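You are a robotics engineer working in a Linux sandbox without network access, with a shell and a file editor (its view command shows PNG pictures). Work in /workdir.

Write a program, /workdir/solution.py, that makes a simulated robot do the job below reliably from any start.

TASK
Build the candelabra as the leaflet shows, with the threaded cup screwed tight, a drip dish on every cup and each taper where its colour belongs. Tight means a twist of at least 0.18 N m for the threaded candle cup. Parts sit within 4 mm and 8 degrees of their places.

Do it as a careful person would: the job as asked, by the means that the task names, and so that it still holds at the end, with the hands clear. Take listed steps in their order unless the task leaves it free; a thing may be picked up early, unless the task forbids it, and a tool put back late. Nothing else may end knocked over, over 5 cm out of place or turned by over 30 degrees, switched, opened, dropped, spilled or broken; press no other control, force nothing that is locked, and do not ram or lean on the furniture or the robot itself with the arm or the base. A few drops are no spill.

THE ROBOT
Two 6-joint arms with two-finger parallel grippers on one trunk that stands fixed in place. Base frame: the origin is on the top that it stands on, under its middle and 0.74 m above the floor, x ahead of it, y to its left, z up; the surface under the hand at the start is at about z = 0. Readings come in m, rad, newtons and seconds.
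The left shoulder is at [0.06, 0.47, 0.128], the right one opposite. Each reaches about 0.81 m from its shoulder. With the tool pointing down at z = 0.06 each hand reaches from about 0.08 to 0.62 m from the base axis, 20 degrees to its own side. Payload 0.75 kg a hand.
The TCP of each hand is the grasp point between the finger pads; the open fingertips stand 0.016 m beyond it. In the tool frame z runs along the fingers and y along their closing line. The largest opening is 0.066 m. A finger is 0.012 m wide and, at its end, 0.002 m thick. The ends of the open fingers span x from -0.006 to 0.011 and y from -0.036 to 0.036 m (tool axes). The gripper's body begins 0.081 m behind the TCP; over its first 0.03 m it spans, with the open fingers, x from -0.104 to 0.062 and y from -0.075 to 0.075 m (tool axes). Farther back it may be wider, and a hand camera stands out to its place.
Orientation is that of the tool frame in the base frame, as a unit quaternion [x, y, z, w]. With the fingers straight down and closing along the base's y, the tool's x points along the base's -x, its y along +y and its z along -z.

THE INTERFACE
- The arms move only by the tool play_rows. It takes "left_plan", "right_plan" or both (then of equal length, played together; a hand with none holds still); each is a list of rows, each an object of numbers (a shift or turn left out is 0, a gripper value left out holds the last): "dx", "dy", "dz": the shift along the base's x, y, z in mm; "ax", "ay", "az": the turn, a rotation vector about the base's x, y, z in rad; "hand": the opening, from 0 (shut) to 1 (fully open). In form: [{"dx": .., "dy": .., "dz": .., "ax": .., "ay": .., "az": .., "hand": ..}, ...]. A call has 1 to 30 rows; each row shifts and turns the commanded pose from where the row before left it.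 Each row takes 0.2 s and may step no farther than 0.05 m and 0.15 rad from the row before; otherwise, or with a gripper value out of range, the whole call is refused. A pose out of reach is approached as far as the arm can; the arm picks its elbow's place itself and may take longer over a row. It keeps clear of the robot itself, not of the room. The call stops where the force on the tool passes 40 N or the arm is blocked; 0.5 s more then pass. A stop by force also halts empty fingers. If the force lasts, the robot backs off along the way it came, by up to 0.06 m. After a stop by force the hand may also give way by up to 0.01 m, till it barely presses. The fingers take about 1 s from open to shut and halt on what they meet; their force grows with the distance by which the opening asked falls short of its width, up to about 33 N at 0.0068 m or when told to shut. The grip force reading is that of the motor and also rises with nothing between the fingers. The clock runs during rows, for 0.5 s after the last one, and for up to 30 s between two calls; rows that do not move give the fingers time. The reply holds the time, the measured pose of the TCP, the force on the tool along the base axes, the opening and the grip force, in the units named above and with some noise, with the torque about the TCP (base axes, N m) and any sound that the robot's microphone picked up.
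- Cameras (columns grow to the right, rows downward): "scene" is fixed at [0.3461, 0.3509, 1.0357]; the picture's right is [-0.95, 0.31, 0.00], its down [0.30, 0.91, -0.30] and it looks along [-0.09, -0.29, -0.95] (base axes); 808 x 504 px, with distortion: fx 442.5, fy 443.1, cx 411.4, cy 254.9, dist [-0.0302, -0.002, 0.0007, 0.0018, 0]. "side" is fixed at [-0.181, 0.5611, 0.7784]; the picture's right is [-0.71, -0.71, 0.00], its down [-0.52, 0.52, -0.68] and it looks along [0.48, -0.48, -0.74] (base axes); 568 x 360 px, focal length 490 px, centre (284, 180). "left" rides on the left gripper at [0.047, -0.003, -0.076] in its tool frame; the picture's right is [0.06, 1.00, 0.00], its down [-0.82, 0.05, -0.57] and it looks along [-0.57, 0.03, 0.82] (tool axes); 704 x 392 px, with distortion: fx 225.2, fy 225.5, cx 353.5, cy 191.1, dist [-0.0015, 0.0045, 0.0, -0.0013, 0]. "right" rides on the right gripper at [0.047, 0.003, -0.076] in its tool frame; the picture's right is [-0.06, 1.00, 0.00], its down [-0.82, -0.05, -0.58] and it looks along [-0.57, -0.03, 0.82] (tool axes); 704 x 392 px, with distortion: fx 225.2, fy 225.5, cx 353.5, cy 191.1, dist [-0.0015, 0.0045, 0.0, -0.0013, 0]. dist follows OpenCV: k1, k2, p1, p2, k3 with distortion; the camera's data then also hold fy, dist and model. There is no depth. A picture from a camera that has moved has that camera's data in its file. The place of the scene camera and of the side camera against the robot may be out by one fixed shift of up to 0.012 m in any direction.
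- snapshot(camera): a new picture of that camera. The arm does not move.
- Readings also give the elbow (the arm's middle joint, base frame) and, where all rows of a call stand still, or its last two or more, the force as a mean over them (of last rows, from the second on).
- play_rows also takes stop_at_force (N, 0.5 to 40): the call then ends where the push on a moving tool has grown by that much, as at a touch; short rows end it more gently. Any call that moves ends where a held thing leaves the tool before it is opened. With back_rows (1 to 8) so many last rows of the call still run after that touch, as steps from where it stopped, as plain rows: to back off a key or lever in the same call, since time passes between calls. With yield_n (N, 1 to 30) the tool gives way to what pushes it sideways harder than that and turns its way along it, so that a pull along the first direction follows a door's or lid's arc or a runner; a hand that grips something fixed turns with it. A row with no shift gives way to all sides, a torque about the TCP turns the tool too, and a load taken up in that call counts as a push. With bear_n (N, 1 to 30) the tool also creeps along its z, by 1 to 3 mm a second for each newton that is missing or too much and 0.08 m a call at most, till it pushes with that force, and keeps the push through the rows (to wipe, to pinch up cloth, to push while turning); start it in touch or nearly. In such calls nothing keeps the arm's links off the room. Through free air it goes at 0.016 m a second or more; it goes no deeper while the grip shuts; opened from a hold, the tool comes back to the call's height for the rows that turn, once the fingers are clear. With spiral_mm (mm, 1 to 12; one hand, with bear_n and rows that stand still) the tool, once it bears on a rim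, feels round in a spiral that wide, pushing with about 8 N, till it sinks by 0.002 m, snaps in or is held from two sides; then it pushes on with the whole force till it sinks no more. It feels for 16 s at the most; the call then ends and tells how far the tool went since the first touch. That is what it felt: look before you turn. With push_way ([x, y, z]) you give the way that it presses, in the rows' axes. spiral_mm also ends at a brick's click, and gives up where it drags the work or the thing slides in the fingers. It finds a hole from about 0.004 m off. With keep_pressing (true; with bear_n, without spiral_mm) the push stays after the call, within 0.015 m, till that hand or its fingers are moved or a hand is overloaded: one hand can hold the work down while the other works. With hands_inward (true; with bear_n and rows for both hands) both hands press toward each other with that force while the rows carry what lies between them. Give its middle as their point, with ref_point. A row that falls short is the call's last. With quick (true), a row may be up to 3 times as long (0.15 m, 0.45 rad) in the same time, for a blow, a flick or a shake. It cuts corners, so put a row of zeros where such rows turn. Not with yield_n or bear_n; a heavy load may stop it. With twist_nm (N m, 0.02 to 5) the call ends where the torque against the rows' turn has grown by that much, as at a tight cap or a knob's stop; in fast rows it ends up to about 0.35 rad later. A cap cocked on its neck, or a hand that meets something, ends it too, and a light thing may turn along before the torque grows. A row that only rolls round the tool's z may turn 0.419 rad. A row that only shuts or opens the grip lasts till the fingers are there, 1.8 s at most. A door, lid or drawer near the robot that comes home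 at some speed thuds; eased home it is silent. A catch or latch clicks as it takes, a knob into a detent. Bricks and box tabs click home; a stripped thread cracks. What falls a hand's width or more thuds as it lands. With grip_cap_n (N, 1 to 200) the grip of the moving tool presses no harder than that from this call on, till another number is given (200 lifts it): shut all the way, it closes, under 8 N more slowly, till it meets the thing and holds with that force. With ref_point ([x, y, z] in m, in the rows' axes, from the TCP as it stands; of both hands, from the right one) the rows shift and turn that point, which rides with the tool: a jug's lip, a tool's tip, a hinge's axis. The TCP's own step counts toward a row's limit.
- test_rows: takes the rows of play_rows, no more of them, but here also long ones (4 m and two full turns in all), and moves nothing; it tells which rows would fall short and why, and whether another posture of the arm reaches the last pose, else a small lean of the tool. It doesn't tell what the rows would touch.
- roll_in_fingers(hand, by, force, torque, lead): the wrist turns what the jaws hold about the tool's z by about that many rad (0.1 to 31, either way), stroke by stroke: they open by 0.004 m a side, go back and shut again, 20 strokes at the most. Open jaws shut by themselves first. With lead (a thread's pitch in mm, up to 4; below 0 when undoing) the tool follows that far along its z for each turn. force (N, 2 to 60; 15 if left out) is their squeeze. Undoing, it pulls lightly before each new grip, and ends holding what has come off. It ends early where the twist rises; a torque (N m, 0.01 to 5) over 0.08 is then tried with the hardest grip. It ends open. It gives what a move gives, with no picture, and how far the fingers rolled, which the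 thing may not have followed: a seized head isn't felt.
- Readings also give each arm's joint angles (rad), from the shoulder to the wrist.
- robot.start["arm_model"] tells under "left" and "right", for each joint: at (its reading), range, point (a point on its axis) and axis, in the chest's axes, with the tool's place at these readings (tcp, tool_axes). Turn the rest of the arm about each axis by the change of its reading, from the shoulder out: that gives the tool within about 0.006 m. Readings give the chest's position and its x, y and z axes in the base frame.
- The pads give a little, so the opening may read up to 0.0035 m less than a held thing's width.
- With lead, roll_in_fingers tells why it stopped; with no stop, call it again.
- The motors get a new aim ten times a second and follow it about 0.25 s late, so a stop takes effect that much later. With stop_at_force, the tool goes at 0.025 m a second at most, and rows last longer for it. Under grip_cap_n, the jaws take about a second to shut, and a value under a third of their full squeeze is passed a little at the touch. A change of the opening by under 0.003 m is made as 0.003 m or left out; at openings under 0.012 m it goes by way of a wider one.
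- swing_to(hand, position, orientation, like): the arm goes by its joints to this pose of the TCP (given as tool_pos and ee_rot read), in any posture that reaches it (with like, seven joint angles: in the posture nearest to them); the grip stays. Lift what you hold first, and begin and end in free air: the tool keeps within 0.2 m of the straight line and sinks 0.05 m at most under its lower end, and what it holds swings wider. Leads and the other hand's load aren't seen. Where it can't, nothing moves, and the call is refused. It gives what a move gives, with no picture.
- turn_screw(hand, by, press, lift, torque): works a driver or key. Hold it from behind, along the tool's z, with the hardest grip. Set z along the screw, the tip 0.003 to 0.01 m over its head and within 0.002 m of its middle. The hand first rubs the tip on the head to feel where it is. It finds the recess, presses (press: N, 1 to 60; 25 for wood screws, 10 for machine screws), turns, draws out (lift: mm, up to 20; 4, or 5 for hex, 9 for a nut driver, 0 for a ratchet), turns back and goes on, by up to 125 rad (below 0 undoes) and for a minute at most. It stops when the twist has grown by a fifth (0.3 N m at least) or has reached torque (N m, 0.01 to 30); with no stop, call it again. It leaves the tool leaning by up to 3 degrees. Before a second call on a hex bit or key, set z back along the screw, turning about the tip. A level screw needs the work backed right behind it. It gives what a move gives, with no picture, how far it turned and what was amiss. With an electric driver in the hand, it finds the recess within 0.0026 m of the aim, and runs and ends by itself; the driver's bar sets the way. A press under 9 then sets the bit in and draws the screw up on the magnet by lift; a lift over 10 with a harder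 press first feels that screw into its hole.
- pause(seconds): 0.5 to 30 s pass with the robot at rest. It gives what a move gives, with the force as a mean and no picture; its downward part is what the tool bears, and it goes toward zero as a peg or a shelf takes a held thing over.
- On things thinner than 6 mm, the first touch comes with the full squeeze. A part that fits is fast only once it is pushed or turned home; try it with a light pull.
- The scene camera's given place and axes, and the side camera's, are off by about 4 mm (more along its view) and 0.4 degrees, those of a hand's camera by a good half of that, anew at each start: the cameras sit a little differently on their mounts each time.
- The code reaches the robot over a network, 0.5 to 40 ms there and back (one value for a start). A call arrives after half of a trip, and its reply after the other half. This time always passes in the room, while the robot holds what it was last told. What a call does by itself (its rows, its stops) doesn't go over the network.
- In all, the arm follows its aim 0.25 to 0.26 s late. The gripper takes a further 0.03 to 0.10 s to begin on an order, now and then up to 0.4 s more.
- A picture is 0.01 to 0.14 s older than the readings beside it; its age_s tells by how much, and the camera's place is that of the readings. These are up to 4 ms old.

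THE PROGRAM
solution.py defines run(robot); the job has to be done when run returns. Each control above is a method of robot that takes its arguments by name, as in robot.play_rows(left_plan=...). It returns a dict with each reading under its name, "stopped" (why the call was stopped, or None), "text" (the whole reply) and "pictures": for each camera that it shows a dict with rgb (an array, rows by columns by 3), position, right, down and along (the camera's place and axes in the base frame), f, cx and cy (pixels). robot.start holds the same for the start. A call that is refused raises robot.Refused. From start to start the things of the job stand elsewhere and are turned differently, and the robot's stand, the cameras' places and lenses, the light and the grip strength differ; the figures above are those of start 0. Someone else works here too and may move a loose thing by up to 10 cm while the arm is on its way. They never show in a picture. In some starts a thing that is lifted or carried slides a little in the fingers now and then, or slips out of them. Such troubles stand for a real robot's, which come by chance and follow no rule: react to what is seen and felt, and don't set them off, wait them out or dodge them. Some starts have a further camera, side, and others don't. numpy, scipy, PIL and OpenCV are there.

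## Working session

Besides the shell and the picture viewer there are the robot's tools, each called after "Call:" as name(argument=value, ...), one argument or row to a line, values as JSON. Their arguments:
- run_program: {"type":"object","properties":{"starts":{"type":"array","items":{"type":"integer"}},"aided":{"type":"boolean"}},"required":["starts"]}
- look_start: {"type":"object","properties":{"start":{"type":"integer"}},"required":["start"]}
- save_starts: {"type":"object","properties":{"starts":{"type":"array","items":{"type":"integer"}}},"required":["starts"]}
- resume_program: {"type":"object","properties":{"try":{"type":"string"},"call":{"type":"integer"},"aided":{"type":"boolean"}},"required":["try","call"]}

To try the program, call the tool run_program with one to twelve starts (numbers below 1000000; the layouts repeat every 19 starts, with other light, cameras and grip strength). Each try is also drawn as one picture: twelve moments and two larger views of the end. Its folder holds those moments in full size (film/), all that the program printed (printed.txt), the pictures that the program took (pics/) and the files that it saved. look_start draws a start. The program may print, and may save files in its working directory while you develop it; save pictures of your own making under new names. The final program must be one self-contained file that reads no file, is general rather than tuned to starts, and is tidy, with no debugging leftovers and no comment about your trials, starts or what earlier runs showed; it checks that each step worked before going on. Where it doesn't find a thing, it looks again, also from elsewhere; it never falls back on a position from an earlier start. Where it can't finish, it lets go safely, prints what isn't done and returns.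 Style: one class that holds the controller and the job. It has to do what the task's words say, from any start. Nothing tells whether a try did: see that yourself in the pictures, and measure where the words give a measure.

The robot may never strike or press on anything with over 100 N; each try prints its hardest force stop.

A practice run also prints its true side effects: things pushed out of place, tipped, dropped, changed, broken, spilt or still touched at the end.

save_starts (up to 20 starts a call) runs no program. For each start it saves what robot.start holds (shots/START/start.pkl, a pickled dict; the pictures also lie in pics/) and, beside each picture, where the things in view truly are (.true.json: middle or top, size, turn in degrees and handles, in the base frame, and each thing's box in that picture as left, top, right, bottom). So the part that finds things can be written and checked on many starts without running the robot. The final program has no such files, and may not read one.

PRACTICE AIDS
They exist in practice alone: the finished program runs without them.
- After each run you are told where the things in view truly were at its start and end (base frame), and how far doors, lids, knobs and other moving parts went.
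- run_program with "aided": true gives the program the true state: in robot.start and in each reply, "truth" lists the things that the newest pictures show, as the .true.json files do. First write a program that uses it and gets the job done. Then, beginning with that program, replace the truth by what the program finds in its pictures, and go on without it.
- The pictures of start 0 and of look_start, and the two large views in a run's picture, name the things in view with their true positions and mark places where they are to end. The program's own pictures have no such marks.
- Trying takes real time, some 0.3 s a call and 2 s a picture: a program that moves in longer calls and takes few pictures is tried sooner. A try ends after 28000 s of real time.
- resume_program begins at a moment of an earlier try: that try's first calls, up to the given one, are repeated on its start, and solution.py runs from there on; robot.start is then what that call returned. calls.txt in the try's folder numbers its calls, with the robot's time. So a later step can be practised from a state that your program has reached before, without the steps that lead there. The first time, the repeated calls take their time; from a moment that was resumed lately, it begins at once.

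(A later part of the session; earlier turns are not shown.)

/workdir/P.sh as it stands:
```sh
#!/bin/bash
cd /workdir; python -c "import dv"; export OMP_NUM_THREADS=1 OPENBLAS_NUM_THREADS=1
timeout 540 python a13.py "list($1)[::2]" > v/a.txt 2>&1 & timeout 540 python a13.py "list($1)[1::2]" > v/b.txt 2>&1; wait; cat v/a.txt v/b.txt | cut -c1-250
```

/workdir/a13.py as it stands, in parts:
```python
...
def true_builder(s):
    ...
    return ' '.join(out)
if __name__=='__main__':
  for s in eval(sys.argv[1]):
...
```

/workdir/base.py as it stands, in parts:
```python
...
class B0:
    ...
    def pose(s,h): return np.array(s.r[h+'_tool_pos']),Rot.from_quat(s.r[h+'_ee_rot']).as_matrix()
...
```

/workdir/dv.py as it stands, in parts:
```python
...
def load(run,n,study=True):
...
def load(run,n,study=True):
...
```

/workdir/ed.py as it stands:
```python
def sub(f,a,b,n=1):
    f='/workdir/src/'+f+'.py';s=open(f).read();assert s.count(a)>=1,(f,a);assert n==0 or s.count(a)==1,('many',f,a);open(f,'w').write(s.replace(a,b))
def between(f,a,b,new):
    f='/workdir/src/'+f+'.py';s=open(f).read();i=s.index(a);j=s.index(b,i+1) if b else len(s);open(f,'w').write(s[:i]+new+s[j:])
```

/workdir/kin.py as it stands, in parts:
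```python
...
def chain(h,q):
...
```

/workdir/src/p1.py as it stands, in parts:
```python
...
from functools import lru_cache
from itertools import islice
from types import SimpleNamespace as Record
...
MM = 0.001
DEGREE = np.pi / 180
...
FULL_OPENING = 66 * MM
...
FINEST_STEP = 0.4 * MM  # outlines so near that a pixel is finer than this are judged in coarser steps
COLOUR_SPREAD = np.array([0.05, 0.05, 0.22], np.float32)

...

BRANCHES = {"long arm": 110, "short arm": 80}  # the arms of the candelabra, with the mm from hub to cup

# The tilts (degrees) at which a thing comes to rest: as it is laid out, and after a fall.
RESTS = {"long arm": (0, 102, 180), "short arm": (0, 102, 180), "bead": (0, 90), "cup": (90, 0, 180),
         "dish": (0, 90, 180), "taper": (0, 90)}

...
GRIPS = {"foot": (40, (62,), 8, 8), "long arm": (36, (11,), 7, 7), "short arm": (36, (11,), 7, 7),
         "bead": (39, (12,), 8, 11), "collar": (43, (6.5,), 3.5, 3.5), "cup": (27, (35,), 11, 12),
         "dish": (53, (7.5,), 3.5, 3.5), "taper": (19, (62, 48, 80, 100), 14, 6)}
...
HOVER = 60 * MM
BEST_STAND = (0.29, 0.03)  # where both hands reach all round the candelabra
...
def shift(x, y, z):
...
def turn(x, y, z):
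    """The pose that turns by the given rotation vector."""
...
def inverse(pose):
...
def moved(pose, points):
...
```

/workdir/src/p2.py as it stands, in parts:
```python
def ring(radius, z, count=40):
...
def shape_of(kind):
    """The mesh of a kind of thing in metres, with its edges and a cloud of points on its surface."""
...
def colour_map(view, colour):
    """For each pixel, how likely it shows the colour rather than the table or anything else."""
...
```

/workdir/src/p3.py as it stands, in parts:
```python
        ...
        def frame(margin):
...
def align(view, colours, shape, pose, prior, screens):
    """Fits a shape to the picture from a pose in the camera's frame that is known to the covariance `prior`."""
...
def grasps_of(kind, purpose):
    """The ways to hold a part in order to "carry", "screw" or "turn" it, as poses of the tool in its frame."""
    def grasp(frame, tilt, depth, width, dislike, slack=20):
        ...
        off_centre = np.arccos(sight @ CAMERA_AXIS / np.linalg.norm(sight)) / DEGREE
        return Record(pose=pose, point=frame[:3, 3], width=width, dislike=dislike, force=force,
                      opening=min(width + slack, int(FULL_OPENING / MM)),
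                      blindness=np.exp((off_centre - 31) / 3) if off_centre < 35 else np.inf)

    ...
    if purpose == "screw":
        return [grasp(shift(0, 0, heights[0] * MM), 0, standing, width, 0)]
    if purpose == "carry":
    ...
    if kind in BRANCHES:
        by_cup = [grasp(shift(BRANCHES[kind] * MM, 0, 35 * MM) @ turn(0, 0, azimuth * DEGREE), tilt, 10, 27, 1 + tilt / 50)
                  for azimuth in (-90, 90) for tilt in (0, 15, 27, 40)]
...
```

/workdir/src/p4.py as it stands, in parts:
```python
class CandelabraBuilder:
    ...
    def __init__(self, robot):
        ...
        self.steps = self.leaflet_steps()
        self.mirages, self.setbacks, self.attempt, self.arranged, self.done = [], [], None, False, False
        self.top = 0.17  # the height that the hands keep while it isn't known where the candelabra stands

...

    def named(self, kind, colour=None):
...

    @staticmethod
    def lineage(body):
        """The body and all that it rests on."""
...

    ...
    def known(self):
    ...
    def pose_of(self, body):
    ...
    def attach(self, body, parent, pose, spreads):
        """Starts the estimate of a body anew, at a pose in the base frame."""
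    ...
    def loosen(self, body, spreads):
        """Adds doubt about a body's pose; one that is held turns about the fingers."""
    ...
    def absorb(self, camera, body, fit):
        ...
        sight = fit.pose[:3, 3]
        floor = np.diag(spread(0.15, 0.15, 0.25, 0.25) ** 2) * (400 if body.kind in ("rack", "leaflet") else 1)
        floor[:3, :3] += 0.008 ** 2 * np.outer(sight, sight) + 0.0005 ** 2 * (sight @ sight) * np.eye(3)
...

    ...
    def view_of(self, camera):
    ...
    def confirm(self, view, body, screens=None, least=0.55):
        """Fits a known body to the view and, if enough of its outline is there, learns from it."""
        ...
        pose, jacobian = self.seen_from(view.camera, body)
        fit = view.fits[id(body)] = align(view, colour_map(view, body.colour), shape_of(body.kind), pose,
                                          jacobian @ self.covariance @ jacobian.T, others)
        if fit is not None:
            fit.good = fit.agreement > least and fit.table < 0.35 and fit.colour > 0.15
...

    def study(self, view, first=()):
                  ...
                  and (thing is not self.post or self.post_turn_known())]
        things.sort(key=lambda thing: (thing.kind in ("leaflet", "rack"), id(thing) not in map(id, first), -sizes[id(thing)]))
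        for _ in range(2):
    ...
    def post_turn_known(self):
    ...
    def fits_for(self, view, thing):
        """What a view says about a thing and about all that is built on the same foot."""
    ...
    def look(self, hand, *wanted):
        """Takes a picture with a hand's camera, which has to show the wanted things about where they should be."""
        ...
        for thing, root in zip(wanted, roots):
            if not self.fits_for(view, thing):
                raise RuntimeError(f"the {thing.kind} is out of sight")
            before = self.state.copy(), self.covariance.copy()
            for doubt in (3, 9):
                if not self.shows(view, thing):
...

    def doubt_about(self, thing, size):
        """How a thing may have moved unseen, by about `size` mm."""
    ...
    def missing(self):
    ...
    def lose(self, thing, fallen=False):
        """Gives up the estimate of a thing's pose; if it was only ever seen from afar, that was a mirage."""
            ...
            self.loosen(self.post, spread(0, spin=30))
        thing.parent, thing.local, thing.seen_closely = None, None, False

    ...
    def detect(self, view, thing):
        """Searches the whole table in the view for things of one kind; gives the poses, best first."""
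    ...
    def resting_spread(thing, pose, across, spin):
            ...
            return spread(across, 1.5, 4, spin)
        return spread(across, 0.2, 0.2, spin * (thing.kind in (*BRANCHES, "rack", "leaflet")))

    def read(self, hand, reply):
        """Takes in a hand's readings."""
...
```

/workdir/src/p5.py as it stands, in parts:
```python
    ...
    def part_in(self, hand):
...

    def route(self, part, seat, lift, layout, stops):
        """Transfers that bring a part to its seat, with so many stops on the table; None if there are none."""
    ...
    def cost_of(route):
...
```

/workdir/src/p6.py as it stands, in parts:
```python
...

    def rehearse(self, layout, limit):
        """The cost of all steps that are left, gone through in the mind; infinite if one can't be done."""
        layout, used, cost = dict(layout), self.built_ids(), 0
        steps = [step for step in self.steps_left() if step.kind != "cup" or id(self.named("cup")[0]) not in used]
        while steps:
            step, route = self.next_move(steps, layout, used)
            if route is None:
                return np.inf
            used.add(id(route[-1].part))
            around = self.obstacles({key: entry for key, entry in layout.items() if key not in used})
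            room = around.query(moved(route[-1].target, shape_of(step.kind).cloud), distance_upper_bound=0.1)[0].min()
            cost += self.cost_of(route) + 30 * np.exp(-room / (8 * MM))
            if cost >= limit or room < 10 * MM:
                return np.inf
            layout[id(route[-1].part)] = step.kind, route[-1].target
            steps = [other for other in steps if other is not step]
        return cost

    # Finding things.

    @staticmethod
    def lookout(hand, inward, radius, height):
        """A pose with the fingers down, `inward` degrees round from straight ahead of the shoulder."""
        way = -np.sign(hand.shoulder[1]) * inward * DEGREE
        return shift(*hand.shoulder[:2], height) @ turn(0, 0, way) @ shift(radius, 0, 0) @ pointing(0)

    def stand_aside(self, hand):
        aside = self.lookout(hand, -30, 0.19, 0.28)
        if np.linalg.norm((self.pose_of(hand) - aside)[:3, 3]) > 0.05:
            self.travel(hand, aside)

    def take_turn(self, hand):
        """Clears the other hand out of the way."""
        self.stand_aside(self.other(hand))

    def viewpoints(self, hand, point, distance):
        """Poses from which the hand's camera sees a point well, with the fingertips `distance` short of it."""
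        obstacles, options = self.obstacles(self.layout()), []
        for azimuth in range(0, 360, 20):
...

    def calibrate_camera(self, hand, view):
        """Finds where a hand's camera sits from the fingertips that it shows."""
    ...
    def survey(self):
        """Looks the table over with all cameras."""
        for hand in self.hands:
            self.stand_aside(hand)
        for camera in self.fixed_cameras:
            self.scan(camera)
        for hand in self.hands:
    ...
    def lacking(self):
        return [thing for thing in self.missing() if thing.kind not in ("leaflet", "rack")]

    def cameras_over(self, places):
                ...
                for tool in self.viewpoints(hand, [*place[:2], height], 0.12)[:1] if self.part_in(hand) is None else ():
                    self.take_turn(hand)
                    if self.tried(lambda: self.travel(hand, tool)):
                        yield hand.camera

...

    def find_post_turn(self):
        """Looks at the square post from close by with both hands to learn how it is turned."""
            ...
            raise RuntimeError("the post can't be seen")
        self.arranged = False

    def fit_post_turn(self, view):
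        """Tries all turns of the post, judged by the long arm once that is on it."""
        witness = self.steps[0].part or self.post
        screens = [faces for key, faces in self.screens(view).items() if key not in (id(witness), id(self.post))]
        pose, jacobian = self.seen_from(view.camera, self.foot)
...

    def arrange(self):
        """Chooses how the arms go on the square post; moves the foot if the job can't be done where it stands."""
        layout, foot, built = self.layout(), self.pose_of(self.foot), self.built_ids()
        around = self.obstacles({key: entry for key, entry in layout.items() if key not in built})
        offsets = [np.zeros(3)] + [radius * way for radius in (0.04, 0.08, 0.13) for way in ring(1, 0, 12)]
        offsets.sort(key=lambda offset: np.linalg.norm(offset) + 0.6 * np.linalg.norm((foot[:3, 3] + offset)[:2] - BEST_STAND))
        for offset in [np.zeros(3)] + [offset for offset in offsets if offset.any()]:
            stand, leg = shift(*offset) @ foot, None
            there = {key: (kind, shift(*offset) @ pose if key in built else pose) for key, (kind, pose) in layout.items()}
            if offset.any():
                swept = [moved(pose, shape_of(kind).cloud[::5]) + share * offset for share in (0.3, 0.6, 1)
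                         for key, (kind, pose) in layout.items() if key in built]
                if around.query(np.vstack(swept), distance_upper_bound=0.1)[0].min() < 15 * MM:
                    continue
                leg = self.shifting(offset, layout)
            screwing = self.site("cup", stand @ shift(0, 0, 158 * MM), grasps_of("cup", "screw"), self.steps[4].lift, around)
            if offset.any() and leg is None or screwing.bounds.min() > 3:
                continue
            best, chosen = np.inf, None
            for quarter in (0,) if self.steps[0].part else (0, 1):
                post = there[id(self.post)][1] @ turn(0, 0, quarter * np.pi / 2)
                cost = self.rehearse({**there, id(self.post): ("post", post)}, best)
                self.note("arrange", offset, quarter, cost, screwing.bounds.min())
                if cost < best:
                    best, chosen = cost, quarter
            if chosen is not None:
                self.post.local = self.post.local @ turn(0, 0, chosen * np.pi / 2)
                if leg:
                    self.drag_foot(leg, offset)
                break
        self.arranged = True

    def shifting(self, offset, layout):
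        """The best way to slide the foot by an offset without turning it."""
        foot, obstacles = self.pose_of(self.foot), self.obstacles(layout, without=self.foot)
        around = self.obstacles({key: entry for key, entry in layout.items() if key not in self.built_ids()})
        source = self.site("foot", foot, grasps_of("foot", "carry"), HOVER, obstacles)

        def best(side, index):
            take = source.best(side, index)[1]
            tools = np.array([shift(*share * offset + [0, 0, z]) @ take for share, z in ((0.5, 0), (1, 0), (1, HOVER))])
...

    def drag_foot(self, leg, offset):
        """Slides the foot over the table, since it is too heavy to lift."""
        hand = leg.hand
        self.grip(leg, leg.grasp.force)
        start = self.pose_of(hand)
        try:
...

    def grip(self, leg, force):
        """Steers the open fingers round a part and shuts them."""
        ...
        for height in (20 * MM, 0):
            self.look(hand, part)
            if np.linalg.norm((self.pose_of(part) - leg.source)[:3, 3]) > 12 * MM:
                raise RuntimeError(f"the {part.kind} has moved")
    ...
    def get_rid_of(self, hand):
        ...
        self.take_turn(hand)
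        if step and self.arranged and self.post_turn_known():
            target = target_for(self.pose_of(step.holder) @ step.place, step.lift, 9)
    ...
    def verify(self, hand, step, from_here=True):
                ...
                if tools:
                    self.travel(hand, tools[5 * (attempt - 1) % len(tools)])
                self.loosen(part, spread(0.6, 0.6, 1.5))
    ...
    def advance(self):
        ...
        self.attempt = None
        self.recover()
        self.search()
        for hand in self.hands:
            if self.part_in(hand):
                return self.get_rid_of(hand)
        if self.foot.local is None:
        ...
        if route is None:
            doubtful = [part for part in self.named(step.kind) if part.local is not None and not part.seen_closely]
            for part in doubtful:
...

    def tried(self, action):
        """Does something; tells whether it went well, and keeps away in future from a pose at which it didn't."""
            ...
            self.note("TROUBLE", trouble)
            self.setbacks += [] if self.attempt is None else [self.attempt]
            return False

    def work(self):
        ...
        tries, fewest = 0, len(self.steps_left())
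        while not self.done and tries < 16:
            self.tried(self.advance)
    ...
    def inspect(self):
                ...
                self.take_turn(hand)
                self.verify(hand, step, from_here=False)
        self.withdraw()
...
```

```bash
cd /workdir && cat > e_11.py <<'EOF'
from ed import *
# absence
sub('p4','''    def doubt_about(self, thing, size):''','''    def loose(self):
        """The parts that are known to be on the table."""
        return [thing for thing in self.known() if thing.parent is None and thing.kind not in SCENERY]

    def drop_absent(self, view):
        """Gives up each loose part in whose place the view shows the bare table; tells whether there was any."""
        screens, count = self.screens(view), len(self.missing())
        for thing in self.loose():
            if id(thing) not in view.fits:
                self.confirm(view, thing, screens, least=np.inf)
            fit = view.fits[id(thing)]
            if fit is not None and fit.table > fit.colour + 0.35 and fit.agreement < 0.35 and fit.size > 15:
                self.loosen(thing, self.doubt_about(thing, 5))
                if not self.confirm(view, thing, screens):
                    self.lose(thing)
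        return len(self.missing()) > count

    def doubt_about(self, thing, size):''')
sub('p4','''(400 if body.kind in ("rack", "leaflet") else 1)''','''(400 if body.kind in SCENERY else 1)''')
sub('p4','''(thing.kind in ("leaflet", "rack"), id''','''(thing.kind in SCENERY, id''')
sub('p4','''(*BRANCHES, "rack", "leaflet")''','''(*BRANCHES, *SCENERY)''')
sub('p6','''thing.kind not in ("leaflet", "rack")''','''thing.kind not in SCENERY''')
sub('p1','''BRANCHES = {''','''SCENERY = ("leaflet", "rack")
BRANCHES = {''')
sub('p4','''        thing.parent, thing.local, thing.seen_closely = None, None, False''','''        thing.parent, thing.local, thing.seen_closely, self.arranged = None, None, False, False''')
# edge-on dishes
sub('p4','''        fit = view.fits[id(body)] = align(view, colour_map(view, body.colour), shape_of(body.kind), pose,
                                          jacobian @ self.covariance @ jacobian.T, others)
''','''        edge_on = body.kind == "dish" and abs(pose[:3, 2] @ pose[:3, 3]) < np.sin(EDGE_ON) * np.linalg.norm(pose[:3, 3])
        fit = view.fits[id(body)] = None if edge_on else align(
            view, colour_map(view, body.colour), shape_of(body.kind), pose, jacobian @ self.covariance @ jacobian.T, others)
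''')
sub('p1','''COLOUR_SPREAD =''','''EDGE_ON = 9 * DEGREE  # a dish that is seen flatter than this tells nothing
COLOUR_SPREAD =''')
sub('p4','''            if not self.fits_for(view, thing):
                raise''','''            if not self.fits_for(view, thing):
                if thing.parent is hand:
                    continue
                raise''')
sub('p3','''        return Record(pose=pose, point=frame[:3, 3], width=width, dislike=dislike, force=force,
                      opening=min(width + slack, int(FULL_OPENING / MM)),
                      blindness=np.exp((off_centre - 31) / 3) if off_centre < 35 else np.inf)''','''        flatness = EDGE_ON - np.arcsin(abs(pose[2, :3] @ sight) / np.linalg.norm(sight)) if kind == "dish" else -np.pi
        blindness = np.exp((off_centre - 31) / 3) + 3 * np.exp(flatness / (4 * DEGREE))
        return Record(pose=pose, point=frame[:3, 3], width=width, dislike=dislike, force=force,
                      opening=min(width + slack, int(FULL_OPENING / MM)),
                      blindness=blindness if off_centre < 35 and flatness < 0 else np.inf)''')
# grips and rests
sub('p1','"cup": (27, (35,), 11, 12)','"cup": (27, (37,), 9, 11)')
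sub('p3','0, standing, width, 0)]','0, standing + 4, width, 0)]')
sub('p3','0, 35 * MM) @ turn(0, 0, azimuth','0, 37 * MM) @ turn(0, 0, azimuth')
sub('p1','''RESTS = {"long arm": (0, 102, 180), "short arm": (0, 102, 180), "bead": (0, 90), "cup": (90, 0, 180),
         "dish": (0, 90, 180), "taper": (0, 90)}''','''RESTS = {"long arm": (0, 102, 85, 180), "short arm": (0, 102, 85, 180), "bead": (0, 90), "cup": (90, 0, 77, 103, 180),
         "dish": (0, 90, 180), "taper": (0, 90)}''')
# routes and errands
between('p5','    def route(self, part, seat','    @staticmethod\n    def cost_of','''    def relay(self, part, layout, spots):
        """A part's pose and, if obstacles are given for `spots`, free ones for it, with the transfers between them."""
        @lru_cache(maxsize=None)
        def site(place, purpose):
            return self.site(part.kind, poses[place], grasps_of(part.kind, purpose), HOVER, obstacles)

        @lru_cache(maxsize=None)
        def leg(start, end):
            purposes = ("carry", "turn") if upright[start] and upright[end] else ("turn",)
            return next(filter(None, (self.transfer(part, site(start, each), site(end, each)) for each in purposes)), None)

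        poses, obstacles = [layout[id(part)][1]], self.obstacles(layout, without=part)
        if spots is not None:
            poses += self.stands(part.kind, 0, spots)
            poses += self.stands(part.kind, max(RESTS[part.kind][:2]), spots) if poses[0][2, 2] < 0.9 else []
        upright = [pose[2, 2] > 0.9 for pose in poses]
        return Record(site=site, leg=leg, upright=upright, places=range(1, len(poses)), obstacles=obstacles)

    def route(self, part, seat, lift, layout, stops):
        """Transfers that bring a part to its seat, with so many stops on the table; None if there are none."""
        @lru_cache(maxsize=None)
        def last(start):
            purpose = "screw" if part.kind == "cup" else "carry" if relay.upright[start] else "turn"
            if relay.upright[start] or part.kind == "taper":
                return self.transfer(part, relay.site(start, purpose), goal(purpose), seating=True)
            return None

        @lru_cache(maxsize=None)
        def goal(purpose):
            return self.site(part.kind, seat, grasps_of(part.kind, purpose), lift, relay.obstacles)

        relay = self.relay(part, layout, self.obstacles(layout, without=part) if stops else None)
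        leg, places = relay.leg, relay.places
        routes = [[[last(0)]],
                  ([leg(0, stop), last(stop)] for stop in places if last(stop)),
                  ([leg(0, first), leg(first, stop), last(stop)] for first in places if leg(0, first)
                   for stop in islice(filter(last, places), 3))][stops]
        return min(islice(filter(all, routes), 8), key=self.cost_of, default=None)

''')
between('p6','    def rehearse(','    # Finding things.','''    def rehearse(self, layout, limit):
        """Goes through the steps that are left in the mind: how many stay undone, the cost, and where it gets stuck."""
        layout, used, cost = dict(layout), self.built_ids(), 0
        steps = [step for step in self.steps_left() if step.kind != "cup" or id(self.named("cup")[0]) not in used]
        while steps and cost < limit:
            step, route = self.next_move(steps, layout, used)
            if route is None:
                snags = [pose[:3, 3] for key, (kind, pose) in layout.items() if kind == step.kind and key not in used]
                return Record(undone=len(steps) * bool(snags), cost=cost, snags=snags)
            used.add(id(route[-1].part))
            around = self.obstacles({key: entry for key, entry in layout.items() if key not in used})
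            gaps, nearest = around.query(moved(route[-1].target, shape_of(step.kind).cloud), distance_upper_bound=0.1)
            if gaps.min() < 10 * MM:
                return Record(undone=len(steps), cost=cost, snags=[around.data[nearest[gaps.argmin()]]])
            cost += self.cost_of(route) + 30 * np.exp(-gaps.min() / (8 * MM))
            layout[id(route[-1].part)] = step.kind, route[-1].target
            steps = [other for other in steps if other is not step]
        return Record(undone=len(steps), cost=cost, snags=[])

    def hard_to_screw(self, layout):
        """Tells whether the cup is still to be screwed in, at a place where the arms only just reach it."""
        step = self.steps[4]
        site = self.site("cup", layout[id(self.post)][1] @ step.place, grasps_of("cup", "screw"), step.lift, None)
        return step.part is None and site.bounds.min() > 1.6

    def prospect(self, layout):
        """The better rehearsal of the two ways in which the arms go on the square post."""
        best = Record(undone=np.inf, cost=np.inf)
        for spin in [turn(0, 0, 0)] + [turn(0, 0, np.pi / 2)] * (self.steps[0].part is None):
            plan = self.rehearse({**layout, id(self.post): ("post", layout[id(self.post)][1] @ spin)},
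                                 np.inf if best.undone else best.cost)
            self.note("prospect", layout[id(self.foot)][1][:2, 3], spin[1, 0], plan.undone, plan.cost)
            plan.spin = spin
            best = min(best, plan, key=lambda each: (each.undone, each.cost))
        best.undone += 0.5 * self.hard_to_screw(layout)
        return best

''')
between('p6','    def arrange(self):','    def shifting(','''    def arrange(self):
        """Chooses how the arms go on the post, but first moves a part or the foot if the job would get stuck."""
        layout = self.layout()
        plan, remedy = self.prospect(layout), None
        suspects = self.parts_near(plan.snags)
        if not all(part.seen_closely for part in suspects):
            return self.examine([part for part in suspects if not part.seen_closely])
        for leg, outcome in chain(self.errands(layout, suspects), self.shiftings(layout)) if plan.undone else ():
            other = self.prospect(outcome)
            if other.undone < plan.undone:
                plan, remedy = other, leg
            if not plan.undone:
                break
        if remedy is None:
            self.post.local, self.arranged = self.post.local @ plan.spin, True
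            return None
        self.note("remedy", remedy.part.kind, remedy.source[:3, 3], remedy.target[:3, 3], plan.undone)
        return self.drag_foot(remedy) if remedy.part is self.foot else self.carry_out(remedy)

    def parts_near(self, points):
        """The few parts on the table that lie nearest to any of the points."""
        def distance(part):
            cloud = moved(self.pose_of(part), shape_of(part.kind).cloud)
            return min((np.linalg.norm(cloud - point, axis=1).min() for point in points), default=np.inf)

        parts = [part for part in self.loose() if part is not self.foot and distance(part) < 0.13]
        return sorted(parts, key=distance)[:3]

    def examine(self, parts):
        """Makes sure from close by that the parts are where they were seen from afar."""
        for part in parts:
            for camera in islice(self.cameras_over([self.pose_of(part)[:3, 3]]), 1):
                self.loosen(part, self.doubt_about(part, 3))
                self.look(camera.parent, part)
            part.seen_closely = True

    def errands(self, layout, parts):
        """Transfers that take one of the parts to a free spot well away from the foot, each with what comes of it."""
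        spots = self.obstacles(layout, extra=moved(self.pose_of(self.foot), ring(0.14, 0.1, 24)))
        for part in parts:
            if part.kind != "taper" or self.pose_of(part)[2, 2] < 0.9:
                relay = self.relay(part, layout, spots)
                for leg in sorted(filter(None, (relay.leg(0, place) for place in relay.places)), key=lambda leg: leg.cost)[:2]:
                    yield leg, {**layout, id(part): (part.kind, leg.target)}

    def shiftings(self, layout):
        """Transfers that slide the foot to other places, the likeliest first, each with what comes of it."""
        foot, built = self.pose_of(self.foot), self.built_ids()
        around = self.obstacles({key: entry for key, entry in layout.items() if key not in built})
        body = np.vstack([moved(pose, shape_of(kind).cloud[::5]) for key, (kind, pose) in layout.items() if key in built])
        offsets = [radius * way for radius in (0.04, 0.08, 0.13) for way in ring(1, 0, 12)]
        offsets.sort(key=lambda offset: np.linalg.norm(offset) + 0.6 * np.linalg.norm((foot[:3, 3] + offset)[:2] - BEST_STAND))
        for offset in offsets:
            outcome = {key: (kind, shift(*offset) @ pose if key in built else pose) for key, (kind, pose) in layout.items()}
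            room = min(around.query(body + share * offset, distance_upper_bound=0.1)[0].min() for share in (0.3, 0.6, 1))
            leg = room > 15 * MM and not self.hard_to_screw(outcome) and self.shifting(offset, layout, around)
            if leg:
                yield leg, outcome

''')
sub('p6','def shifting(self, offset, layout):','def shifting(self, offset, layout, around):')
sub('p6','''        around = self.obstacles({key: entry for key, entry in layout.items() if key not in self.built_ids()})
        source =''','''        source =''')
sub('p6','def drag_foot(self, leg, offset):','def drag_foot(self, leg):')
sub('p6','''        hand = leg.hand
        self.grip(leg, leg.grasp.force)
        start''','''        hand, offset = leg.hand, (leg.target - leg.source)[:3, 3]
        self.grip(leg, leg.grasp.force)
        start''')
sub('p6','''    def grip(self, leg, force):''','''    def look_below(self, hand, part):
        """Looks at a part before the hand goes down to the table, and at whether all else there is still in place."""
        if self.drop_absent(self.look(hand, part)):
            raise RuntimeError("something on the table has been moved")

    def carry_out(self, leg, step=None):
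        """Takes a part to a spot on the table, or to its seat for a step."""
        place = inverse(self.pose_of(step.holder)) @ leg.target if leg.seating else None
        self.pick(leg)
        return self.seat(leg.hand, step, place) if leg.seating else self.set_down(leg.hand, leg.target)

    def grip(self, leg, force):''')
sub('p6','''            self.look(hand, part)
            if np.linalg.norm((self.pose_of(part) - leg.source)''','''            self.look_below(hand, part)
            if np.linalg.norm((self.pose_of(part) - leg.source)''')
sub('p6','''        self.look(hand, part)
        self.glide(hand, self.tool_for(hand, shift(0, 0, 10 * MM) @ target))''','''        self.look_below(hand, part)
        self.glide(hand, self.tool_for(hand, shift(0, 0, 10 * MM) @ target))''')
sub('p6','if step and self.arranged and self.post_turn_known():','if step and self.foot.local is not None and self.post_turn_known():')
between('p6','''            doubtful = [part for part in self.named(step.kind)''','    def tried(','''            self.arranged = False
            raise RuntimeError(f"no {step.kind} can be brought to its place")
        self.note("leg", step.kind, route[0].hand.name, len(route), route[0].cost, np.degrees(np.arccos(-route[0].take[2, 2])))
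        return self.carry_out(route[0], step)

''')
sub('p6','''        self.recover()
        self.search()
        for hand in self.hands:
            if self.part_in(hand):''','''        self.recover()
        self.search()
        self.check_table()
        for hand in self.hands:
            if self.part_in(hand):''')
sub('p6','''    def find_post_turn(self):''','''    def check_table(self):
        """Looks from above for parts that have been moved; after trouble, with the empty hands out of the view."""
        troubled, self.troubled = self.troubled, False
        for hand in self.hands:
            if troubled and self.part_in(hand) is None:
                self.stand_aside(hand)
        if self.drop_absent(self.view_of(self.fixed_cameras[0])):
            self.search()

    def find_post_turn(self):''')
sub('p6','''            self.setbacks += [] if self.attempt is None else [self.attempt]
''','''            self.setbacks += [] if self.attempt is None else [self.attempt]
            self.troubled = True
''')
sub('p4','''        self.mirages, self.setbacks, self.attempt, self.arranged, self.done = [], [], None, False, False
''','''        self.mirages, self.setbacks, self.attempt = [], [], None
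        self.arranged = self.troubled = self.done = False
''')
sub('p6','''        for hand in self.hands:
            height = max(hand.free_height''','''        for hand in self.hands:
            if hand.grasp and self.part_in(hand) is None:
                self.let_go(hand)
            height = max(hand.free_height''')
sub('p6','tries < 16','tries < 20')
sub('p1','import islice','import chain, islice')
# open the fingers to look
sub('p6','''    def calibrate_camera(''','''    def go_and_see(self, hand, tool):
        """Takes an empty hand to a viewpoint, with the fingers out of the camera's way."""
        self.take_turn(hand)
        self.travel(hand, tool)
        if hand.gap < 35 * MM:
            self.set_opening(hand, 60)

    def calibrate_camera(''')
sub('p6','''                    self.take_turn(hand)
                    if self.tried(lambda: self.travel(hand, tool)):''','''                    if self.tried(lambda: self.go_and_see(hand, tool)):''')
sub('p6','''                self.take_turn(hand)
                self.travel(hand, tool)
                view =''','''                self.go_and_see(hand, tool)
                view =''')
sub('p6','self.travel(hand, tools[5 * (attempt - 1) % len(tools)])','self.go_and_see(hand, tools[5 * (attempt - 1) % len(tools)])')
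sub('p6','''                self.take_turn(hand)
                self.verify(hand, step, from_here=False)''','''                self.verify(hand, step, from_here=False)''')
EOF
python e_11.py && python - <<'EOF'
from dv import *
for g in grasps_of('dish','carry'): print(np.degrees(np.arccos(-g.pose[2,2])).round(),round(g.dislike,2),round(g.blindness,2))
EOF
python - <<'EOF'
s=open('/workdir/a13.py').read()
s=s[:s.index("if __name__")]+'''def arranged(b,out):
    for t in b.things: t.seen_closely=True
    b.note=lambda *v:out.append('%s q%.0f u%d %.0f;'%(np.round(v[1]*100).tolist(),*v[2:]) if v[0]=='prospect' else 'REMEDY %s %s->%s'%(v[1],np.round(v[2][:2]*100).tolist(),np.round(v[3][:2]*100).tolist()))
    b.drag_foot=b.carry_out=lambda l:b.attach(l.part,None,l.target,np.zeros(6))
    for i in range(5):
        if not b.arranged: b.arrange()
if __name__=='__main__':
  for s in eval(sys.argv[1]):
    b=true_builder(s);out=[];t0=time.time();arranged(b,out)
    print(s,' '.join(out),'%.0fs\\n    '%(time.time()-t0),plan(b),flush=True)
'''
open('/workdir/a13.py','w').write(s)
EOF
sed -i 's/cut -c1-250/cut -c1-420/' P.sh; ./P.sh 'range(19)'
```

```text
20.0 3.24 0.0
0.0 1.0 0.0
15.0 0.16 0.0
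27.0 0.01 0.0
40.0 0.36 0.04
46.0 0.71 0.15
52.0 1.17 0.63
0 [25.0, 7.0] q0 u0 72; [25.0, 7.0] q1 u0 72; 16s
     lo:l15/2.3 be:r27/2.1 sh:l15/1.7 co:l15/1.3 cu:l55/2.0+l0/1.1 di:r15/1.3 di:l15/1.3 di:r40/3.2 di:r15/6.2[4s] di:r27/2.0 cr:r40/3.9 pi:r46/4.9 pi:r40/3.0 bl:l40/3.2 bl:r15/0.5
2 [28.0, 6.0] q0 u0 74; [28.0, 6.0] q1 u0 75; 22s
     lo:l15/2.0 be:l15/1.8 sh:l15/1.4 co:l15/1.2 cu:l90/1.9+l-45/1.3+l0/1.1 di:l15/1.3 di:r15/2.9 di:l15/2.8 di:r15/1.5 di:r40/2.6 pi:r40/4.0 cr:r40/3.8 bl:r40/3.0 bl:r15/3.1 pi:r15/0.6
4 [31.0, 7.0] q0 u0 72; [31.0, 7.0] q1 u1 76; 18s
     lo:l15/1.9 be:l15/0.9 sh:l15/1.5 co:l15/0.9 cu:l-45/1.7+l0/1.1 di:r15/1.2 di:l15/1.4 di:l40/5.7 di:r27/3.2 di:r46/4.0 cr:r40/4.0 pi:r46/3.9 pi:r27/1.9 bl:r15/0.4 bl:r15/0.8+l15/1.7
6 [31.0, -5.0] q0 u0 68; [31.0, -5.0] q1 u0 68; 17s
     lo:l27/3.5 be:l27/1.6 sh:l27/1.7 co:l27/1.3 cu:l-45/1.9+r27/1.7+r0/1.5 di:r15/1.4 di:r15/1.8 di:r15/1.3 di:l40/3.9 di:r0/3.6 bl:r27/3.1 cr:r15/1.5 pi:r27/3.4 bl:r15/0.6 pi:r15/0.3
8 [17.0, 5.0] q0 u0 73; [17.0, 5.0] q1 u1 73; [21.0, 5.0] q0 u0 73; [21.0, 5.0] q1 u0 66; REMEDY foot [17.0, 5.0]->[21.0, 5.0] [21.0, 5.0] q0 u0 73; [21.0, 5.0] q1 u0 66; 55s
     lo:l15/2.3 be:l27/1.5 sh:l15/1.6 co:l15/1.4 cu:l-45/1.7+l0/1.5 di:l15/1.1 di:r27/2.3 di:l40/3.5 di:r15/1.6 di:r27/2.0 cr:r40/4.2 bl:r27/1.9 bl:l27/1.2 pi:l52/5.8 pi:r15/0.7
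10 [28.0, -1.0] q0 u11 20; [28.0, -1.0] q1 u0 73; [28.0, 3.0] q0 u0 65; [28.0, 3.0] q1 u0 68; REMEDY foot [28.0, -1.0]->[28.0, 3.0] [28.0, 3.0] q0 u0 65; [28.0, 3.0] q1 u0 68; 50s
     lo:l15/1.6 be:l15/1.1 sh:l15/2.3 co:l15/1.3 cu:l-45/1.6+l0/1.5 di:r27/1.6 di:l27/1.9 di:l40/2.7 di:r27/1.5 di:r27/2.5 bl:r27/3.9 bl:r15/3.9 pi:r40/3.7 cr:r27/1.3 pi:r15/0.6
12 [37.0, 6.0] q0 u0 72; [37.0, 6.0] q1 u10 29; 11s
     lo:l15/2.0 be:l15/1.0 sh:l15/1.2 co:l15/0.9 cu:l45/1.8+l0/2.1 di:l27/2.6 di:r27/1.6 di:l27/2.0 di:r27/1.4 di:r40/2.3 bl:r15/0.9+l27/1.6[4s] pi:r46/4.4 pi:r27/5.4 cr:r40/3.5 bl:r27/1.5
14 [42.0, 5.0] q0 u15 0; [42.0, 5.0] q1 u11 15; [42.0, 5.0] q0 u15 0; [42.0, 5.0] q1 u11 15; [42.0, 5.0] q0 u15 0; [42.0, 5.0] q1 u11 15; [42.0, 5.0] q0 u15 0; [42.0, 5.0] q1 u11 14; [42.0, 5.0] q0 u15 0; [42.0, 5.0] q1 u11 15; [34.0, 5.0] q0 u0 76; [34.0, 5.0] q1 u0 78; REMEDY foot [42.0, 5.0]->[34.0, 5.0] [34.0, 5.0] q0 u0 76; [34.0, 5.0] q1 u0 78; 54s
     lo:l15/1.8 be:l15/0.9 sh:l15/1.3 co:l15/0.9 cu:l90/4.4+l-45/2.0+l0/1.9 di:r15/1.2 di:l15/1.2 di:r46/4.8 di:r27/2.4 di:r46/4.1 cr:r40/3.9 pi:r40/3.5 pi:r27/1.5 bl:r15/0.3 bl:r15/0.8+l15/1.2
16 [23.0, -6.0] q0 u15 0; [23.0, -6.0] q1 u0 67; 8s
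     lo:l27/2.5 be:l27/1.4 sh:l15/3.1 co:l27/1.8 cu:l-45/2.3+r27/1.5+r0/1.3 di:r15/1.1 di:l40/2.8 di:r27/1.8 di:r15/3.0 di:r27/2.4 bl:l27/1.8 cr:r15/1.4 pi:r27/2.4 pi:r15/1.9 bl:r15/0.3
18 [27.0, -4.0] q0 u15 0; [27.0, -4.0] q1 u0 74; 12s
     lo:l15/2.2 be:l27/1.8 sh:l15/2.4 co:l15/1.9 cu:l55/2.7+r27/3.0+r0/1.4 di:r15/2.2 di:r27/1.3 di:r15/2.2 di:r15/1.9 di:r27/2.7 cr:r15/3.0 pi:r27/1.9 pi:l15/1.1+l40/2.7 bl:r15/1.0 bl:l15/0.4
1 [33.0, 8.0] q0 u6 48; [33.0, 8.0] q1 u0 83; 15s
     lo:l15/2.3 be:l40/2.1 sh:l15/1.3 co:l15/0.8 cu:l90/4.9+l-45/3.2+l0/1.1 di:r15/1.3 di:l40/3.3 di:r40/3.9 di:r27/4.6 di:r40/3.4 cr:r40/4.0 pi:r40/3.5 pi:r40/3.3 bl:r15/0.5 bl:r15/0.6+l15/1.0
3 [30.0, 0.0] q0 u11 14; [30.0, 0.0] q1 u11 15; [30.0, 0.0] q0 u11 14; [30.0, 0.0] q1 u11 15; [30.0, 0.0] q0 u11 14; [30.0, 0.0] q1 u11 15; [30.0, 0.0] q0 u11 14; [30.0, 0.0] q1 u11 15; [30.0, 0.0] q0 u11 14; [30.0, 0.0] q1 u11 15; [30.0, 0.0] q0 u11 14; [30.0, 0.0] q1 u11 15; [30.0, 0.0] q0 u11 14; [30.0, 0.0] q1 u11 15; [30.0, 4.0] q0 u6 38; [30.0, 4.0] q1 u0 73; REMEDY foot [30.0, 0.0]->[30.0, 4.0] [30.0, 4.0] q0 
     lo:l15/2.1 be:l52/6.0 sh:l15/1.5 co:l15/1.1 cu:l-45/1.2+l0/1.4 di:l15/4.2 di:r15/1.1 di:r27/3.1 di:r40/4.1 di:r27/1.7 bl:r15/1.3+l15/1.3[6s] pi:r27/2.6 pi:r15/2.8 cr:r27/1.5 bl:r15/0.4
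5 [31.0, 12.0] q0 u0 77; [31.0, 12.0] q1 u12 12; 11s
     lo:l15/1.6 be:l15/2.4 sh:l27/2.4 co:l15/1.5 cu:l-45/1.2+l0/0.9 di:l27/1.8 di:r15/1.4 di:l40/3.3 di:r15/2.5+l15/1.8 di:r40/3.0 cr:r46/4.4 pi:r46/4.5 bl:r15/0.4+l15/1.0 pi:r40/3.6 bl:r15/0.8
7 [23.0, 6.0] q0 u0 86; [23.0, 6.0] q1 u1 86; 29s
     lo:l40/3.6+l15/1.6 be:r27/2.6 sh:l15/2.6 co:l15/1.4 cu:l-70/2.5+l55/2.9+l0/1.2 di:l27/1.5 di:r15/1.5 di:r15/4.9 di:r40/3.0 di:r52/4.3 cr:r40/4.2 pi:r46/5.1 pi:r40/3.1 bl:l27/3.1 bl:r15/0.6
9 [31.0, -6.0] q0 u0 68; [31.0, -6.0] q1 u11 19; 11s
     lo:l27/3.3 be:l27/1.2 sh:l27/2.3 co:r27/1.8 cu:l90/3.0+l-45/1.7+r0/2.5 di:r15/2.1 di:r15/1.3 di:r15/2.5 di:r27/2.6 di:l46/3.5 bl:r27/2.6 cr:r15/1.4 pi:r27/1.3 pi:r15/0.9 bl:r15/0.3
11 [26.0, 13.0] q0 u0 78; [26.0, 13.0] q1 u0 77; 12s
     lo:l15/1.6 be:l15/0.9 sh:l15/2.5 co:l27/2.5 cu:l-45/2.3+l0/0.8 di:r27/1.4 di:l27/1.4 di:l27/2.3 di:l40/5.3 di:r40/3.7 cr:r46/4.8 pi:r46/4.9 pi:r46/4.5 bl:l52/5.5 bl:r15/0.8
13 [32.0, 12.0] q0 u10 34; [32.0, 12.0] q1 u0 87; 14s
     lo:l15/3.2 be:r46/3.9 sh:l15/1.2 co:l15/1.3 cu:l90/1.2+l-45/2.9+l0/0.9 di:l27/2.5 di:r27/2.8 di:r15/1.6+l15/1.4[4s] di:r27/2.0 di:l52/8.0 bl:l46/5.6 cr:r46/4.8 pi:l40/4.1 bl:r27/2.1 pi:r27/1.4
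15 [36.0, 8.0] q0 u9 31; [36.0, 8.0] q1 u0 97; 19s
     lo:l0/1.6+l15/1.9 be:l55/7.6+l15/0.8 sh:l15/1.2 co:l15/0.9 cu:l-45/2.3+l0/1.4 di:l27/2.5 di:l27/2.2 di:r15/1.6+l27/1.5[5s] di:r27/1.4 di:r40/2.5 pi:r15/0.4+l15/0.9[3s] pi:r15/0.8+r27/1.1 bl:r15/0.3+l27/1.5[3s] bl:r40/5.9 cr:r40/5.4
17 [17.0, 4.0] q0 u11 17; [17.0, 4.0] q1 u11 16; [17.0, 4.0] q0 u11 17; [17.0, 4.0] q1 u11 16; [17.0, 4.0] q0 u11 18; [17.0, 4.0] q1 u11 16; [17.0, 4.0] q0 u11 18; [17.0, 4.0] q1 u11 16; [17.0, 4.0] q0 u11 18; [17.0, 4.0] q1 u11 16; [17.0, 4.0] q0 u11 18; [17.0, 4.0] q1 u11 16; [17.0, 4.0] q0 u11 18; [17.0, 4.0] q1 u11 16; [21.0, 4.0] q0 u0 81; [21.0, 4.0] q1 u0 79; REMEDY foot [17.0, 4.0]->[21.0, 4.0] [21.0, 4.0] q0
     lo:l15/1.9 be:l27/1.6 sh:l27/2.1 co:l15/1.5 cu:l-55/5.9+l0/1.7 di:r15/1.2 di:r27/2.0+l27/2.4[8s] di:r27/2.6 di:r27/6.5[5s] di:r27/2.4 cr:r27/4.5 pi:l15/4.7 pi:r27/1.9 bl:l27/1.8 bl:r15/0.5
```

```bash
cd /workdir && python - <<'EOF'
from ed import *
sub('p1','EDGE_ON = 9 *','EDGE_ON = 17 *')
sub('p6','''        best.undone += 0.5 * self.hard_to_screw(layout)
''','''        if self.hard_to_screw(layout):
            best.undone, best.snags = best.undone + 0.5, []
''')
EOF
python - <<'EOF'
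from dv import *
for g in grasps_of('dish','carry'): print(np.degrees(np.arccos(-g.pose[2,2])).round(),round(g.dislike,2),round(g.blindness,2))
b,v=load('032_start4',408);d=b.missing();print([t.kind for t in d])
for s,f,p in b.detect(v,d[0])[:4]: print(round(s,2),round(f.agreement,2),p[:3,3]*1e3,p[2,2])
EOF
./P.sh 'range(19)' | cut -c1-300
```

```text
20.0 3.24 0.0
0.0 1.0 0.0
15.0 0.16 0.0
27.0 0.01 0.01
40.0 0.36 0.25
46.0 0.71 1.08
52.0 1.17 inf
['dish']
0.86 0.86 [201.89 -88.64  11.61] -0.999482979048012
0.83 1.0 [201.86 -88.46   0.09] 0.9999999760523968
0.83 1.0 [201.86 -88.46   0.09] 0.9999999623147
0.83 1.0 [201.87 -88.45   0.08] 0.9999999488695198
0 [25.0, 7.0] q0 u0 72; [25.0, 7.0] q1 u0 72; 16s
     lo:l15/2.5 be:l15/1.4 sh:l15/1.3 co:l15/1.0 cu:l55/2.0+l0/1.1 di:l27/3.8 di:r27/2.4 di:r15/1.5 di:r15/1.8+l15/2.9 di:r27/1.9 pi:r40/5.0 cr:r40/3.9 bl:r40/4.6 bl:r27/2.2 pi:r15/0.8
2 [28.0, 6.0] q0 u0 74; [28.0, 6.0] q1 u0 76; 25s
     lo:l15/2.0 be:l15/1.8 sh:l15/1.4 co:l15/1.2 cu:l90/1.9+l-45/1.3+l0/1.1 di:l15/1.3 di:r15/2.9 di:l15/2.8 di:r15/1.5 di:r40/2.8 pi:r40/4.0 cr:r40/3.8 bl:r40/3.0 bl:r15/3.1 pi:r15/0.6
4 [31.0, 7.0] q0 u0 74; [31.0, 7.0] q1 u2 76; 19s
     lo:l15/1.9 be:l15/0.9 sh:l15/1.5 co:l15/0.9 cu:l-45/1.7+l0/1.1 di:r15/1.2 di:l15/1.4 di:l40/5.9 di:r27/3.2 di:r46/4.9 cr:r40/4.0 pi:r46/3.9 pi:r27/1.9 bl:r15/0.4 bl:r15/0.8+l15/1.7
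6 [31.0, -5.0] q0 u0 68; [31.0, -5.0] q1 u0 68; 18s
     lo:l27/3.5 be:l27/1.6 sh:l27/1.7 co:l27/1.3 cu:l-45/1.9+r27/1.7+r0/1.5 di:r15/1.4 di:r15/1.8 di:r15/1.3 di:l40/4.1 di:r0/3.6 bl:r27/3.1 cr:r15/1.5 pi:r27/3.4 bl:r15/0.6 pi:r15/0.3
8 [17.0, 5.0] q0 u0 73; [17.0, 5.0] q1 u0 76; [21.0, 5.0] q0 u0 74; [21.0, 5.0] q1 u0 67; REMEDY foot [17.0, 5.0]->[21.0, 5.0] [21.0, 5.0] q0 u0 74; [21.0, 5.0] q1 u0 67; 62s
     lo:l15/2.3 be:l27/1.5 sh:l15/1.6 co:l15/1.4 cu:l-45/1.7+l0/1.5 di:l15/1.1 di:r27/2.3 di:l40/3.8 di:r15/1.6 di:r27/2.0 cr:r40/4.2 bl:r27/1.9 bl:l27/1.2 pi:l52/5.8 pi:r15/0.7
10 [28.0, -1.0] q0 u11 20; [28.0, -1.0] q1 u0 73; [28.0, 3.0] q0 u0 66; [28.0, 3.0] q1 u0 68; REMEDY foot [28.0, -1.0]->[28.0, 3.0] [28.0, 3.0] q0 u0 66; [28.0, 3.0] q1 u0 68; 51s
     lo:l15/1.6 be:l15/1.1 sh:l15/2.3 co:l15/1.3 cu:l-45/1.6+l0/1.5 di:r27/1.6 di:l27/1.9 di:l27/2.7 di:r27/1.6 di:r27/2.5 bl:r27/3.9 bl:r15/3.9 pi:r40/3.7 cr:r27/1.3 pi:r15/0.6
12 [37.0, 6.0] q0 u0 73; [37.0, 6.0] q1 u10 29; 11s
     lo:l15/2.0 be:l15/1.0 sh:l15/1.2 co:l15/0.9 cu:l45/1.8+l0/2.1 di:l27/2.6 di:r27/1.6 di:l27/2.0 di:r27/1.4 di:r40/2.5 bl:r15/0.9+l27/1.6[5s] pi:r46/4.4 pi:r27/5.4 cr:r40/3.5 bl:r27/1.5
14 [42.0, 5.0] q0 u15 0; [42.0, 5.0] q1 u11 15; [34.0, 5.0] q0 u0 78; [34.0, 5.0] q1 u0 78; REMEDY foot [42.0, 5.0]->[34.0, 5.0] [34.0, 5.0] q0 u0 78; [34.0, 5.0] q1 u0 78; 42s
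     lo:l15/2.3 be:l15/0.9 sh:l15/1.1 co:l15/0.9 cu:l90/4.4+l-45/2.0+l0/1.9 di:l15/1.7 di:l27/2.3 di:r15/1.8+l27/1.8[5s] di:r27/1.6 di:r40/3.6 pi:r46/4.5 cr:r40/3.9 bl:r40/3.0 bl:r15/2.4 pi:r15/0.6
16 [23.0, -6.0] q0 u15 0; [23.0, -6.0] q1 u0 67; 7s
     lo:l27/2.5 be:l27/1.4 sh:l15/3.1 co:l27/1.8 cu:l-45/2.3+r27/1.5+r0/1.3 di:r15/1.1 di:r15/2.9 di:r27/1.8 di:r15/3.5 di:r27/1.4 bl:l27/1.8 cr:r15/1.4 pi:r27/2.4 pi:r15/1.9 bl:r15/0.3
18 [27.0, -4.0] q0 u15 0; [27.0, -4.0] q1 u0 74; 12s
     lo:l15/2.2 be:l27/1.8 sh:l15/2.4 co:l15/1.9 cu:l55/2.7+r27/3.0+r0/1.4 di:r15/2.2 di:r27/1.3 di:r15/2.2 di:r15/1.9 di:r27/2.7 cr:r15/3.0 pi:r27/1.9 pi:l15/1.1+l40/2.7 bl:r15/1.0 bl:l15/0.4
1 [33.0, 8.0] q0 u6 49; [33.0, 8.0] q1 u0 83; 15s
     lo:l15/2.3 be:l40/2.1 sh:l15/1.3 co:l15/0.8 cu:l90/4.9+l-45/3.2+l0/1.1 di:r15/1.3 di:l40/3.5 di:r40/4.1 di:r27/4.6 di:r40/3.6 cr:r40/4.0 pi:r40/3.5 pi:r40/3.3 bl:r15/0.5 bl:r15/0.6+l15/1.0
3 [30.0, 0.0] q0 u11 14; [30.0, 0.0] q1 u11 15; [30.0, 4.0] q0 u6 38; [30.0, 4.0] q1 u0 74; REMEDY foot [30.0, 0.0]->[30.0, 4.0] [30.0, 4.0] q0 u6 38; [30.0, 4.0] q1 u0 74; 38s
     lo:l15/2.1 be:l52/6.0 sh:l15/1.5 co:l15/1.1 cu:l-45/1.2+l0/1.4 di:l15/4.2 di:r15/1.1 di:r27/3.1 di:r40/4.3 di:r27/1.7 bl:r15/1.3+l15/1.3[7s] pi:r27/2.6 pi:r15/2.8 cr:r27/1.5 bl:r15/0.4
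5 [31.0, 12.0] q0 u0 77; [31.0, 12.0] q1 u12 12; 12s
     lo:l15/1.6 be:l15/2.4 sh:l27/2.4 co:l15/1.5 cu:l-45/1.2+l0/0.9 di:l27/1.8 di:r15/1.4 di:l40/3.5 di:r15/2.5+l15/1.8 di:r40/3.3 cr:r46/4.4 pi:r46/4.5 bl:r15/0.4+l15/1.0 pi:r40/3.6 bl:r15/0.8
7 [23.0, 6.0] q0 u0 87; [23.0, 6.0] q1 u0 90; 30s
     lo:l40/3.6+l15/1.6 be:r27/2.6 sh:l15/2.6 co:l15/1.4 cu:l-70/2.5+l55/2.9+l0/1.2 di:l27/1.5 di:r15/1.5 di:r15/4.9 di:r40/3.2 di:r46/5.7 cr:r40/4.2 pi:r46/5.1 pi:r40/3.1 bl:l27/3.1 bl:r15/0.6
9 [31.0, -6.0] q0 u0 69; [31.0, -6.0] q1 u11 19; 12s
     lo:l27/3.3 be:l27/1.2 sh:l27/2.3 co:r27/1.8 cu:l90/3.0+l-45/1.7+r0/2.5 di:r15/2.1 di:r15/1.3 di:r15/2.5 di:r27/2.6 di:l46/4.5 bl:r27/2.6 cr:r15/1.4 pi:r27/1.3 pi:r15/0.9 bl:r15/0.3
11 [26.0, 13.0] q0 u0 78; [26.0, 13.0] q1 u0 78; 12s
     lo:l15/1.6 be:l15/0.9 sh:l15/2.5 co:l27/2.5 cu:l-45/2.3+l0/0.8 di:r27/1.4 di:l27/1.4 di:l27/2.3 di:l40/5.5 di:r40/3.9 cr:r46/4.8 pi:r46/4.9 pi:r46/4.5 bl:l52/5.5 bl:r15/0.8
13 [32.0, 12.0] q0 u10 34; [32.0, 12.0] q1 u0 91; 16s
     lo:l15/3.2 be:r46/3.9 sh:l15/1.2 co:l15/1.3 cu:l90/1.2+l-45/2.9+l0/0.9 di:l27/2.5 di:r27/2.8 di:r15/1.6+l15/1.4[4s] di:r27/2.0 di:l52/9.0+l15/1.2 bl:l46/5.6 cr:r46/4.8 pi:l40/4.1 bl:r27/2.1 pi:r27/1.4
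15 [36.0, 8.0] q0 u9 31; [36.0, 8.0] q1 u0 97; 19s
     lo:l0/1.6+l15/1.9 be:l55/7.6+l15/0.8 sh:l15/1.2 co:l15/0.9 cu:l-45/2.3+l0/1.4 di:l27/2.5 di:l27/2.2 di:r15/1.6+l27/1.5[5s] di:r27/1.4 di:r40/2.7 pi:r15/0.4+l15/0.9 pi:r15/0.8+r27/1.1 bl:r15/0.3+l27/1.5 bl:r40/5.9 cr:r40/5.4
17 [17.0, 4.0] q0 u11 17; [17.0, 4.0] q1 u11 16; [21.0, 4.0] q0 u0 81; [21.0, 4.0] q1 u0 79; REMEDY foot [17.0, 4.0]->[21.0, 4.0] [21.0, 4.0] q0 u0 81; [21.0, 4.0] q1 u0 79; 82s
     lo:l15/1.9 be:l27/1.6 sh:l27/2.1 co:l15/1.5 cu:l-55/5.9+l0/1.7 di:r15/1.2 di:r27/2.0+l27/2.4[7s] di:r27/2.6 di:r27/6.5[4s] di:r27/2.4 cr:r27/4.5 pi:l15/4.7 pi:r27/1.9 bl:l27/1.8 bl:r15/0.5
```

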